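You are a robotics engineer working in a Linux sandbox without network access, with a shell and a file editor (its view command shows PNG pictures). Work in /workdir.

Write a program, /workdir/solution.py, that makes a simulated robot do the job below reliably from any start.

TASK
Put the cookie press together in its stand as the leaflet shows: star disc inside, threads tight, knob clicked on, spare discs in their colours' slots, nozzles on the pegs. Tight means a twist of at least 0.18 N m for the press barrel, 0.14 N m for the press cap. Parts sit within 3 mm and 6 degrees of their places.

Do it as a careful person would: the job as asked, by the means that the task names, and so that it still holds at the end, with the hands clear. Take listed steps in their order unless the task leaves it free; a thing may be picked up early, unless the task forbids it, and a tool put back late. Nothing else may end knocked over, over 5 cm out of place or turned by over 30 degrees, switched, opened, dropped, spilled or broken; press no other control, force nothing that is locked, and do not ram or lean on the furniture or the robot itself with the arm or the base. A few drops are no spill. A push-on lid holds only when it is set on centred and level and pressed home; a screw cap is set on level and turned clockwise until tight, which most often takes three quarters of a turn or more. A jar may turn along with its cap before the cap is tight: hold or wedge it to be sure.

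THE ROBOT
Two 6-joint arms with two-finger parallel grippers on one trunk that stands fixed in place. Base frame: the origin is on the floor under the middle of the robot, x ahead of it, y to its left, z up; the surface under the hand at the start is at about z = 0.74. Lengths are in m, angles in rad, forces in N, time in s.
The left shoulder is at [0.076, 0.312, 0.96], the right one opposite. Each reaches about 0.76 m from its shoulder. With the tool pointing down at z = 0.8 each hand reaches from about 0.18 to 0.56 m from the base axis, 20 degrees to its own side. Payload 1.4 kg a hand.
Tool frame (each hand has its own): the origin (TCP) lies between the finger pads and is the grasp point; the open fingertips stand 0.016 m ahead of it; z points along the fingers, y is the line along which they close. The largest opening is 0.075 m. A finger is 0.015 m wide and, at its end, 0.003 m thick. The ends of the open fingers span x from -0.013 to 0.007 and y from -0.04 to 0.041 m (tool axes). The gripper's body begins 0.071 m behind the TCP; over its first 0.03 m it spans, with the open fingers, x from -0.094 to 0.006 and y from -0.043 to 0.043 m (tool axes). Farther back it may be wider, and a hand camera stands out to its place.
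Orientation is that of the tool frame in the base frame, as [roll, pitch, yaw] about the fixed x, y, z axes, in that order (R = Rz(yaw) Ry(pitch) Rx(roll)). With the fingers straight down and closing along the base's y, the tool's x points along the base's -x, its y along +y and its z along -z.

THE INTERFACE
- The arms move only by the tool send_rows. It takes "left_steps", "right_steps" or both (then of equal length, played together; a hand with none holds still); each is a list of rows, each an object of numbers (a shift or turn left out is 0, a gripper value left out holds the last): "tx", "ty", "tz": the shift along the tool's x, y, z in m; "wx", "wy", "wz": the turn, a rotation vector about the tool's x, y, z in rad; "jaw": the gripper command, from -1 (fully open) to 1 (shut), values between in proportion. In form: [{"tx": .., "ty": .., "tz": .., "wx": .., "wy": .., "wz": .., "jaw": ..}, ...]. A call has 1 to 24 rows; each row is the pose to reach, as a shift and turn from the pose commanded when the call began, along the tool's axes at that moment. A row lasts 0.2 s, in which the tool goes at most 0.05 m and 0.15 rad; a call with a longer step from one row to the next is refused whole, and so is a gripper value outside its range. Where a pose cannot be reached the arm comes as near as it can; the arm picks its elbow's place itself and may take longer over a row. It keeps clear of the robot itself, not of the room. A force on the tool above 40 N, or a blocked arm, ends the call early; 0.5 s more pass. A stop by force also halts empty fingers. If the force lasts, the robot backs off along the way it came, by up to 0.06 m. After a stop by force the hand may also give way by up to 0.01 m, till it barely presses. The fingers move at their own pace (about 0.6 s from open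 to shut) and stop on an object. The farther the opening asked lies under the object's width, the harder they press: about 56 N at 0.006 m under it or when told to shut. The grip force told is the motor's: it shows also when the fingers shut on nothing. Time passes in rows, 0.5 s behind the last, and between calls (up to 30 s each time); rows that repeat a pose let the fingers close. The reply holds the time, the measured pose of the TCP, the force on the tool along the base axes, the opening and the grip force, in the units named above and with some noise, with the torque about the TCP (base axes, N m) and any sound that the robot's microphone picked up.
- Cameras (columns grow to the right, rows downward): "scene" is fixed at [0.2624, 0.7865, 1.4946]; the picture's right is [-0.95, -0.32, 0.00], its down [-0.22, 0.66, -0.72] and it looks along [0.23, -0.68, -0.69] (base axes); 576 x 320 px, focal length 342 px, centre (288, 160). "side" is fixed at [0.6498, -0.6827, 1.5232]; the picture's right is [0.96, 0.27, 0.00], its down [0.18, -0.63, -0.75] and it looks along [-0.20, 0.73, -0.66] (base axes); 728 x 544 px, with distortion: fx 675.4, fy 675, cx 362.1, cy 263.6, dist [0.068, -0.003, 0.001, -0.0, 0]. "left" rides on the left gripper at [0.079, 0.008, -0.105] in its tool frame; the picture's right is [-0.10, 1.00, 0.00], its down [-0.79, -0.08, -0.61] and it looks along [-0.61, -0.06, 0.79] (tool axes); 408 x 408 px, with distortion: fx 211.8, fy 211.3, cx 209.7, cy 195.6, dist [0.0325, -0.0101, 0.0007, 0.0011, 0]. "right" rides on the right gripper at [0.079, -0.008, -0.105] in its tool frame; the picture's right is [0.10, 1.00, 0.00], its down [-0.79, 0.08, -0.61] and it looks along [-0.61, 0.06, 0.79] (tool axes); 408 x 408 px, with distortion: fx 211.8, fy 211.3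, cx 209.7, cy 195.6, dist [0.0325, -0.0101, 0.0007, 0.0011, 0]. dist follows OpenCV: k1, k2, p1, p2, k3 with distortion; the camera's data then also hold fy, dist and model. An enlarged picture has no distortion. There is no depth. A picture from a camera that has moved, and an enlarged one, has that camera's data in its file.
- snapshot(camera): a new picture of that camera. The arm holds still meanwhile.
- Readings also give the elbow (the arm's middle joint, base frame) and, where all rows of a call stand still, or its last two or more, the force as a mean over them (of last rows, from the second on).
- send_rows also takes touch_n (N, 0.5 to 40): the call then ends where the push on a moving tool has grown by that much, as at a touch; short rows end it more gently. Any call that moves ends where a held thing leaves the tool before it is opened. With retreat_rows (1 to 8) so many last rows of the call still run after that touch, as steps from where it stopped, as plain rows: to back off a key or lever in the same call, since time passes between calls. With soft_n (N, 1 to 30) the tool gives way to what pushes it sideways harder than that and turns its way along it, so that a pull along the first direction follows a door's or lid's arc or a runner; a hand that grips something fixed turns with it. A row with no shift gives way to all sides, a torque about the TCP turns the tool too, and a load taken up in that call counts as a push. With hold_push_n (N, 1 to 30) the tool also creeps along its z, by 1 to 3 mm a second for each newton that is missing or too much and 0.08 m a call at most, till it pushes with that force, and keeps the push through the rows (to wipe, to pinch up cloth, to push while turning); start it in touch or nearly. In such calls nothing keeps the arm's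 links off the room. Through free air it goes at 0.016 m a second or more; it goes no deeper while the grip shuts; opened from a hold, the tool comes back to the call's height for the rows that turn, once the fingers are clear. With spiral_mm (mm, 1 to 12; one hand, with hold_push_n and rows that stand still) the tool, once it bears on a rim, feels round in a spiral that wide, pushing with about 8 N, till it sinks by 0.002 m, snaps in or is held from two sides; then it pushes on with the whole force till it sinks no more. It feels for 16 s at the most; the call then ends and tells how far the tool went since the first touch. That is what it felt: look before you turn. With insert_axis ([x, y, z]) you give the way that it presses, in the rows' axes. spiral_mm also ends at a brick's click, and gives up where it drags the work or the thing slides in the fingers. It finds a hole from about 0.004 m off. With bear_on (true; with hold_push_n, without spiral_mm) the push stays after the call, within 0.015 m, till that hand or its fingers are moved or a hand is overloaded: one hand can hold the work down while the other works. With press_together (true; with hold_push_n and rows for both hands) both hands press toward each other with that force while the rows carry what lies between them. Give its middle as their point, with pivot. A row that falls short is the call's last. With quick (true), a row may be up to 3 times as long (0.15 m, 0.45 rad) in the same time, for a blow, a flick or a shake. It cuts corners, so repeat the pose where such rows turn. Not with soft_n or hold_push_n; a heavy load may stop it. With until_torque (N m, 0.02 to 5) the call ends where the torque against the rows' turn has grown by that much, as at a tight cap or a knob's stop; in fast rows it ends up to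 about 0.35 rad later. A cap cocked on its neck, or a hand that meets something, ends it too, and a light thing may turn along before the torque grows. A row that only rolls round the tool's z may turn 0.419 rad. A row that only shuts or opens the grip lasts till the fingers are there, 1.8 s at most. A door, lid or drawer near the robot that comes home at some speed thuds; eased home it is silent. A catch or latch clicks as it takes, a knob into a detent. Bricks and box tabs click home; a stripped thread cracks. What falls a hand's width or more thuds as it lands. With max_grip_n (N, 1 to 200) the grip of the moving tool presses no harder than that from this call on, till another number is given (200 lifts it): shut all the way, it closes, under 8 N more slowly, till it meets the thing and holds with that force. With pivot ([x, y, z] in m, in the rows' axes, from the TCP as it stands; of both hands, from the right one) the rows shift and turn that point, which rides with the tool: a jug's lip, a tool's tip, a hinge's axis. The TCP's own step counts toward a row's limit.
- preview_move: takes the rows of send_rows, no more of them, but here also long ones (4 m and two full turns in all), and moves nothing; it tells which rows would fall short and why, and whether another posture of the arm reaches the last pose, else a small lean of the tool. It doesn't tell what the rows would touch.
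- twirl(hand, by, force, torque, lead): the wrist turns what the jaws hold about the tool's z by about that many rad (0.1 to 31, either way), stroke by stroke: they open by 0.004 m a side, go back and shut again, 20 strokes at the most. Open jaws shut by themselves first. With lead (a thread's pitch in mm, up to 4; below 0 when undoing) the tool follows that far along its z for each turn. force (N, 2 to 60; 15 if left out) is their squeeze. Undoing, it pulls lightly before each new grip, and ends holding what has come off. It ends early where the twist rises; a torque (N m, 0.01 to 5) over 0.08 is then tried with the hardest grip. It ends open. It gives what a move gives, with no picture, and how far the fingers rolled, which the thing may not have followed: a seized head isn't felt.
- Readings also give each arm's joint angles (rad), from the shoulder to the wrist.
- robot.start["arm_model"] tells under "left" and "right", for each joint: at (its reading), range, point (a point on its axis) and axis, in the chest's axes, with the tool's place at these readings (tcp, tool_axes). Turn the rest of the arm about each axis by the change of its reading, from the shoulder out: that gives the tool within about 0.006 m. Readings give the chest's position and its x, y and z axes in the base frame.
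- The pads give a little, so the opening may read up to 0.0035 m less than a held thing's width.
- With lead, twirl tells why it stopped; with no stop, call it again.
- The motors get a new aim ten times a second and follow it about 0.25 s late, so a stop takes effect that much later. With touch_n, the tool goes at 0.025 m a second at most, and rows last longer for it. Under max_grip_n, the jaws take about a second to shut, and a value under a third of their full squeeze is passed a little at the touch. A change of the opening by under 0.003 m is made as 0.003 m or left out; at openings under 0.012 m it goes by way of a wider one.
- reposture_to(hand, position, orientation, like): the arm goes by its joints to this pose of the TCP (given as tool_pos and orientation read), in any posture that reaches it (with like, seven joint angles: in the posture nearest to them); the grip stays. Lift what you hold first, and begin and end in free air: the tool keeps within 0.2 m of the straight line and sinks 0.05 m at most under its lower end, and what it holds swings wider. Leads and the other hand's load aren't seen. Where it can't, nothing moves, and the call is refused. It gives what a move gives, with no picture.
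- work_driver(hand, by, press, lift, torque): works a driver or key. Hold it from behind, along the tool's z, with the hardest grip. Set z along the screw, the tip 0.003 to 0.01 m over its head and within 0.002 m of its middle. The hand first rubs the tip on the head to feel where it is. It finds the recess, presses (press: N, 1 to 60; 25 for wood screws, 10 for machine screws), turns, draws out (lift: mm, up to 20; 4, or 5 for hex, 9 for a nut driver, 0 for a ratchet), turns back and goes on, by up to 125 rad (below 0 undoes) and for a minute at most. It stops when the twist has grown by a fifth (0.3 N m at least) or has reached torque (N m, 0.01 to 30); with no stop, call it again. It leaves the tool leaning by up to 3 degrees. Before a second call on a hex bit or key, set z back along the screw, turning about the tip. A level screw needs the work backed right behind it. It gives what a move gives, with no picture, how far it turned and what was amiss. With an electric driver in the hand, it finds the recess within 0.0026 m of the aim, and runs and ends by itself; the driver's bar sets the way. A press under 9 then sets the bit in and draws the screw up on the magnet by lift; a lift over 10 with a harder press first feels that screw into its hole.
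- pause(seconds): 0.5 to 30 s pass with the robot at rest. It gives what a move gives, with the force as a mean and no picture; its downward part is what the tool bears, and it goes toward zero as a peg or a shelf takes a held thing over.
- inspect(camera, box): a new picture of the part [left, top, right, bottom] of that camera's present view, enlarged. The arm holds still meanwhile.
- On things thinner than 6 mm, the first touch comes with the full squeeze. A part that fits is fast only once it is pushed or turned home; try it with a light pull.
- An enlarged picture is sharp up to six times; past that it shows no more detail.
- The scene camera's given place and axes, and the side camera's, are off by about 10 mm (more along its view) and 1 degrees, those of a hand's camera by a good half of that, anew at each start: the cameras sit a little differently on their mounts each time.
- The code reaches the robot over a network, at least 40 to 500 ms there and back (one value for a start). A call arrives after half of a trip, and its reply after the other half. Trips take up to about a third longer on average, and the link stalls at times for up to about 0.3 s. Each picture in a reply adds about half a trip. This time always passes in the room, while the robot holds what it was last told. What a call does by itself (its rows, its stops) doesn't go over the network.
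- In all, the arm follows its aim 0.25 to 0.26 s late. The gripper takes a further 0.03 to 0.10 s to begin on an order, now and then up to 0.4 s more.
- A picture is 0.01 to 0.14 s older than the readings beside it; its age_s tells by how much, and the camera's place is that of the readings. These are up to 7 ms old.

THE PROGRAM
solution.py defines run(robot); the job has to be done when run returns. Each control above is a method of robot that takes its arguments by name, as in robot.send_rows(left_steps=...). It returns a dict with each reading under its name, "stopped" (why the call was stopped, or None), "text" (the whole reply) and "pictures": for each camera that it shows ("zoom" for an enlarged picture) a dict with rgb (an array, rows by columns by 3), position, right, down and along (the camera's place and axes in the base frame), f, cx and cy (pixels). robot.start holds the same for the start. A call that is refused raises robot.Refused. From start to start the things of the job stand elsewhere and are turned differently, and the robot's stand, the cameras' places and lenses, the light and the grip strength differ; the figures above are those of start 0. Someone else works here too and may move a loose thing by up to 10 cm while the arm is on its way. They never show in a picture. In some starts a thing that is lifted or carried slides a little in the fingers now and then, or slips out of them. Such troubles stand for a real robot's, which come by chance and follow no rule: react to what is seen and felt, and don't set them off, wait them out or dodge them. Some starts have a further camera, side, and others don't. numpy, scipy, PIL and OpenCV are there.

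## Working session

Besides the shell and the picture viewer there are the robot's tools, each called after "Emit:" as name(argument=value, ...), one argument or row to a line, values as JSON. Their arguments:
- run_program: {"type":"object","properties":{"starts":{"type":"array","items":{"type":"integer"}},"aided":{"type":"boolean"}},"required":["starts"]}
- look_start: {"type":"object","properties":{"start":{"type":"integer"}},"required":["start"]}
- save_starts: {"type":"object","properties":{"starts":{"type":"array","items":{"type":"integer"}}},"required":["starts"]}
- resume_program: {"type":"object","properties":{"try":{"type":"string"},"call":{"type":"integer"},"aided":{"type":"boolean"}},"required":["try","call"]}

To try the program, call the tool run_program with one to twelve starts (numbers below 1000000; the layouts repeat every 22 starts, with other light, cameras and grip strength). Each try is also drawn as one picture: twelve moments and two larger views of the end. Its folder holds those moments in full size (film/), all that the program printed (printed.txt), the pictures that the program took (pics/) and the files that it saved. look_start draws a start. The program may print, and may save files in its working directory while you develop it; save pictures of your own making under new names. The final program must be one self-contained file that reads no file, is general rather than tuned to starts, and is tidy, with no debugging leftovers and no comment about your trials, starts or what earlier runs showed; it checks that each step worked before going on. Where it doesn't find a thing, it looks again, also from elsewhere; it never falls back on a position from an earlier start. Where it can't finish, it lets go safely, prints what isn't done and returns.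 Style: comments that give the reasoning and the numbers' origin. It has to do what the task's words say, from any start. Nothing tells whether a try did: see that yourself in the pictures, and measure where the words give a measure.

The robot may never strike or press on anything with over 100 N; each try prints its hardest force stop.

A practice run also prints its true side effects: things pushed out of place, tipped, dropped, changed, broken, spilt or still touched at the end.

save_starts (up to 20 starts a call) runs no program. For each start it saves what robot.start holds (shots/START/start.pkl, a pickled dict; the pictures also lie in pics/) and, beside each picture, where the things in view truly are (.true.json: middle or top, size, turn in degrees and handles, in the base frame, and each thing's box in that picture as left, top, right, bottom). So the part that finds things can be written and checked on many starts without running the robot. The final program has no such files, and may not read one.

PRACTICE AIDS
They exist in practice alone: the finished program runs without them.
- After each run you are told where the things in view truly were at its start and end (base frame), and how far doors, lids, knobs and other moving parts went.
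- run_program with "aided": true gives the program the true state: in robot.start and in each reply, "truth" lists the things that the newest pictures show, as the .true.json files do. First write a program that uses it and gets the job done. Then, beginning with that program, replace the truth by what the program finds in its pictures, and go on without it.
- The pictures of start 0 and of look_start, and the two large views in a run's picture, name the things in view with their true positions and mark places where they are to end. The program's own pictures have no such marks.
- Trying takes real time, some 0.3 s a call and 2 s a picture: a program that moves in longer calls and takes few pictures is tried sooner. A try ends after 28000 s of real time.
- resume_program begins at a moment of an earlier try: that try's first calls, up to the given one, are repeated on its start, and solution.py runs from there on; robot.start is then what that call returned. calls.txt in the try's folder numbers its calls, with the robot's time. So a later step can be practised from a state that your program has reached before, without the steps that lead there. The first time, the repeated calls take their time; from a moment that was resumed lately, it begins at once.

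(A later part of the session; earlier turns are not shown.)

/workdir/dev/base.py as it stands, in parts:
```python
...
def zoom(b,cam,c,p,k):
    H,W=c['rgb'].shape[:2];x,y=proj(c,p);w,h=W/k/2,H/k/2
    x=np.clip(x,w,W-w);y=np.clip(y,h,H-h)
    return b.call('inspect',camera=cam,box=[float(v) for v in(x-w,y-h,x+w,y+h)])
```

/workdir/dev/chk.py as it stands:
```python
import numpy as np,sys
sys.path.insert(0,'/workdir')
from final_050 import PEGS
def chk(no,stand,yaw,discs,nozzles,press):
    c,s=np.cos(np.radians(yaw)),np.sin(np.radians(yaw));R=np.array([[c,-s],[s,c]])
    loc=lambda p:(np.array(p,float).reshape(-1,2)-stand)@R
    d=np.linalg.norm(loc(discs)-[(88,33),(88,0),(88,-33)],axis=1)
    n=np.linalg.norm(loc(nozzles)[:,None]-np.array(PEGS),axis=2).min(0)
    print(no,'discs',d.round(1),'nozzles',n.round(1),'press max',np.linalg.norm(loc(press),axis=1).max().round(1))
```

View /workdir/runs/051_start209/film.png

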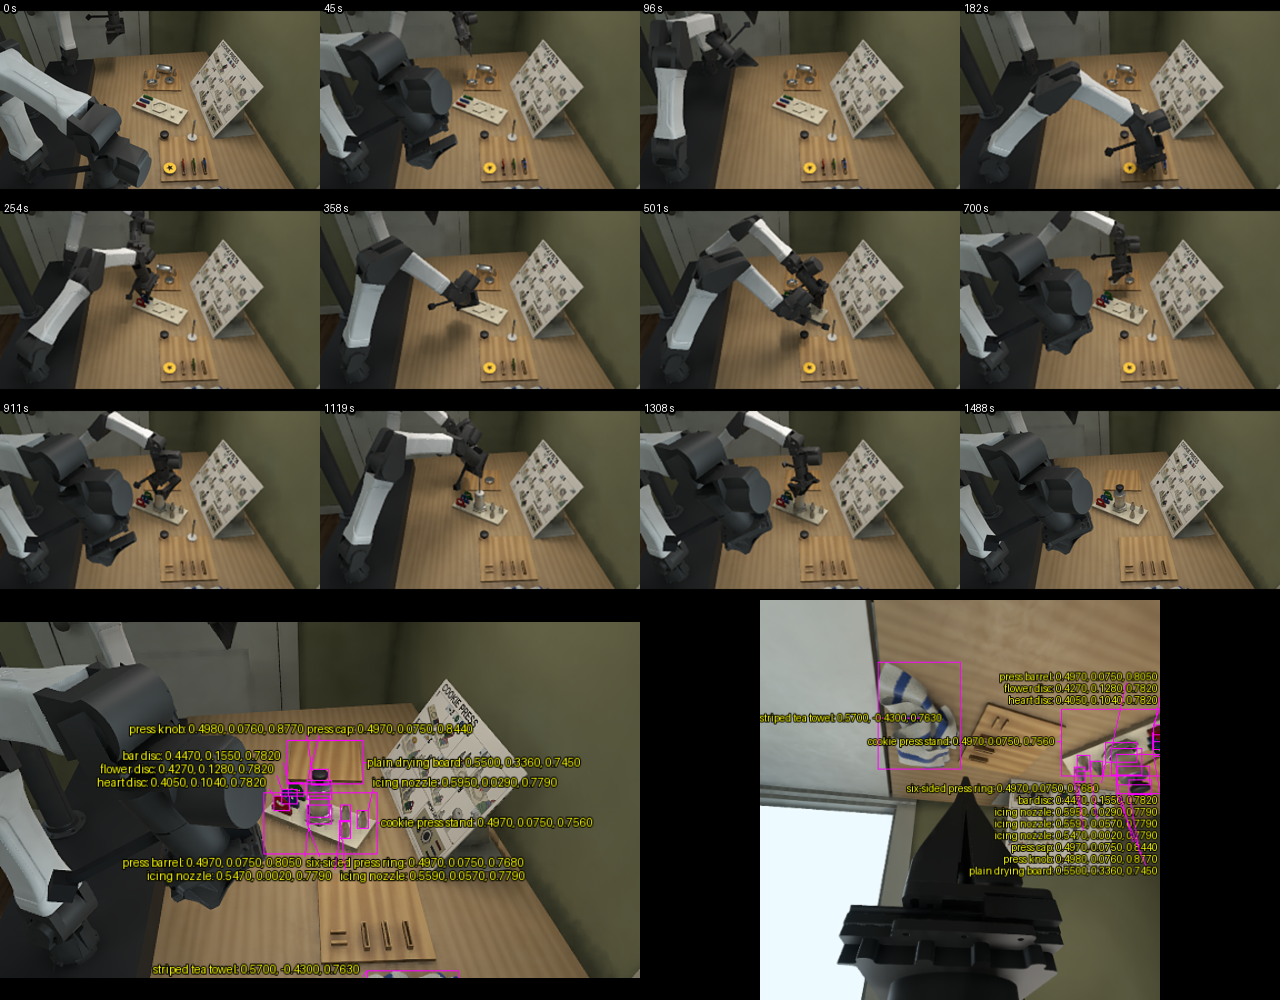

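```bash
cd /workdir/dev; python3 - <<'EOF'
from chk import chk
chk(216,(534,159),103.5,[481,238,514,243,545,253],[530,69,583,62,570,107],[534,160,535,159,536,159])
chk(217,(448,69),-174,[365,28,358,59,357,92],[534,53,504,99,550,104],[448,69])
chk(218,(492,57),-10,[585,75,579,42,572,10],[384,51,412,98,428,44],[493,57])
chk(219,(473,-43),30,[533,30,549,2,566,-27],[433,-93,393,-116,385,-62],[473,-43])
chk(220,(466,109),25,[532,176,546,147,560,115],[380,44,422,61,377,98],[465,109])
chk(221,(589,57),-94,[617,-34,582,-31,549,-30],[572,163,568,118,620,138],[589,56,588,57])
import glob,os,cv2,numpy as np
fs=sorted(glob.glob('/workdir/runs/052_start217/pics/*zoom.png'),key=lambda f:int(os.path.basename(f).split('_')[0]))
print(len(fs))
ys=[]
for f in fs:
    im=cv2.imread(f);h=cv2.cvtColor(im,cv2.COLOR_BGR2HSV)
    ys.append(((h[...,0]>15)&(h[...,0]<35)&(h[...,1]>175)&(h[...,2]>90)).mean())
idx=[i for i,y in enumerate(ys) if y>0.01]
print([(os.path.basename(fs[i]).split('_')[0],round(ys[i],3)) for i in idx][-14:])
big=[i for i in idx if ys[i]>0.03]
pick=idx[-6:]+[len(fs)-34-k for k in (6,7)]
ims=[]
for i in pick:
    im=cv2.resize(cv2.imread(fs[i]),(370,370),interpolation=cv2.INTER_AREA);cv2.putText(im,os.path.basename(fs[i]).split('_')[0],(5,25),0,.8,(0,0,255),2);ims.append(im)
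cv2.imwrite('m.png',np.vstack([np.hstack(ims[:4]),np.hstack(ims[4:])]))
EOF
cd ..; grep -h "^Setback" runs/05[012]_*/printed.txt | sort | uniq -c; grep -l "^Setback" runs/05[012]_*/printed.txt | wc -l; grep -c -i "thud" runs/05[012]_*/calls.txt | grep -v ":0"
```

```text
216 discs [1.2 1.7 0.9] nozzles [1.5 1.3 1.9] press max 2.0
217 discs [1.5 2.6 0.6] nozzles [1.2 0.2 1.6] press max 0.0
218 discs [1.  0.4 1.2] nozzles [0.8 0.7 1. ] press max 1.0
219 discs [0.5 1.  0.6] nozzles [0.8 1.1 1.7] press max 0.0
220 discs [0.2 0.8 1.3] nozzles [0.9 1.5 1.7] press max 1.0
221 discs [1.5 0.9 1.8] nozzles [1.4 0.6 2.2] press max 1.0
405
[('675', np.float64(0.281)), ('702', np.float64(0.031)), ('704', np.float64(0.014)), ('705', np.float64(0.102)), ('706', np.float64(0.013)), ('707', np.float64(0.053)), ('718', np.float64(0.023)), ('719', np.float64(0.045)), ('728', np.float64(0.023)), ('729', np.float64(0.043)), ('738', np.float64(0.022)), ('739', np.float64(0.042)), ('776', np.float64(0.024)), ('779', np.float64(0.017))]
      1 Setback: the barrel does not go in
      1 Setback: the barrel's arrow is not to be seen
      1 Setback: the blue disc does not go in
      3 Setback: the blue disc does not sit right
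      1 Setback: the blue disc has shifted
      1 Setback: the cap is not where it should be
      1 Setback: the green disc does not sit right
      1 Setback: the left arm was stopped: out of reach
      1 Setback: the left arm was stopped: stopped in row 5 (left hand): the held thing left the tool; the commanded pose is now the measured one
      1 Setback: the red disc does not sit right
      1 Setback: the ring is not where it should be
      1 Setback: the third nozzle does not sit right
9
```

View /workdir/dev/m.png

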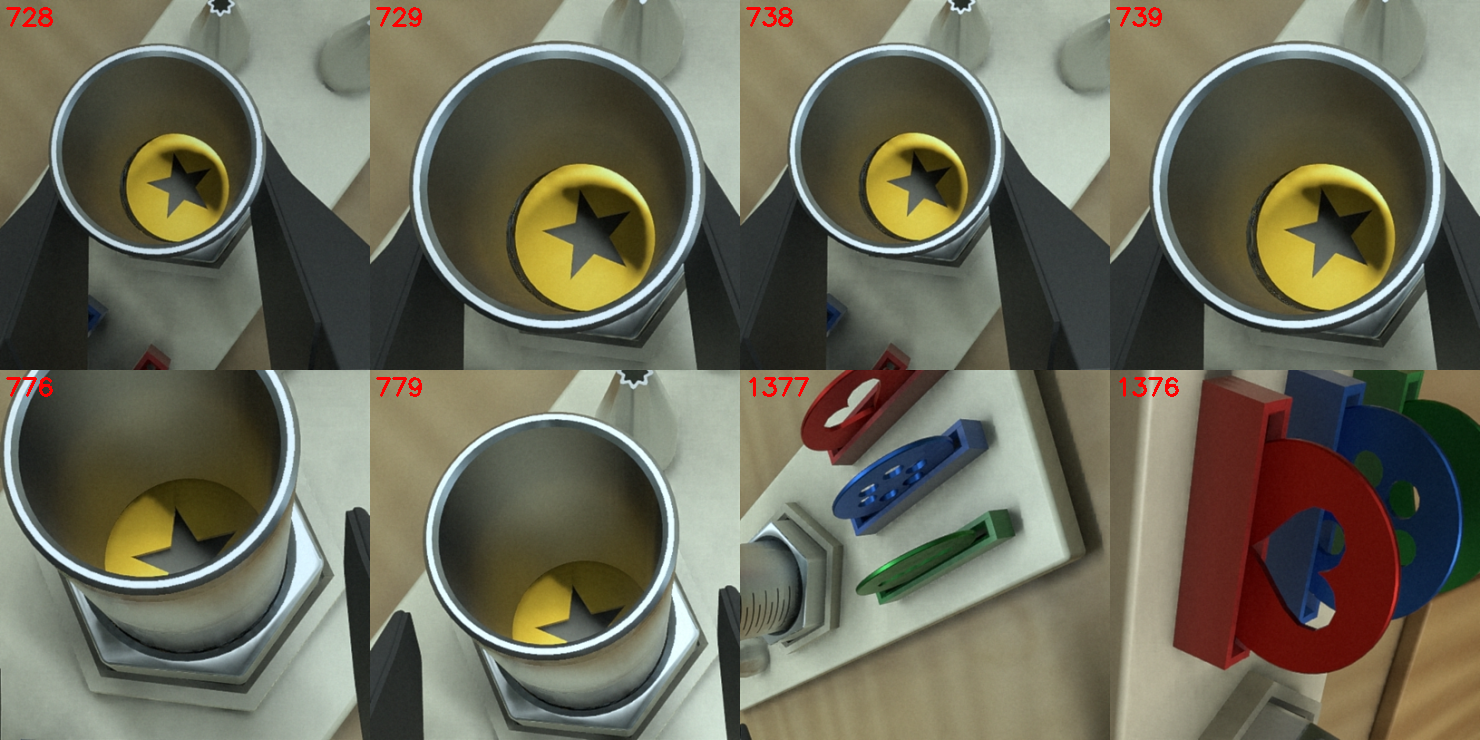

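```bash
cd /workdir && cmp solution.py final_050.py && echo "identical to tested build" && python3 -c "import ast;ast.parse(open('solution.py').read());print('parses')" && wc -l solution.py && grep -nE "open\(|pickle|imwrite|imread|np\.load|np\.save|truth" solution.py | head; grep -nE "^(import|from) " solution.py
```

```text
identical to tested build
parses
2491 solution.py
14:import itertools
15:from collections import Counter
16:from contextlib import suppress
17:from dataclasses import dataclass
18:from functools import cached_property
20:import cv2
21:import numpy as np
22:from scipy.optimize import least_squares
23:from scipy.sparse.csgraph import dijkstra
24:from scipy.spatial import ConvexHull
25:from scipy.spatial.transform import Rotation
```

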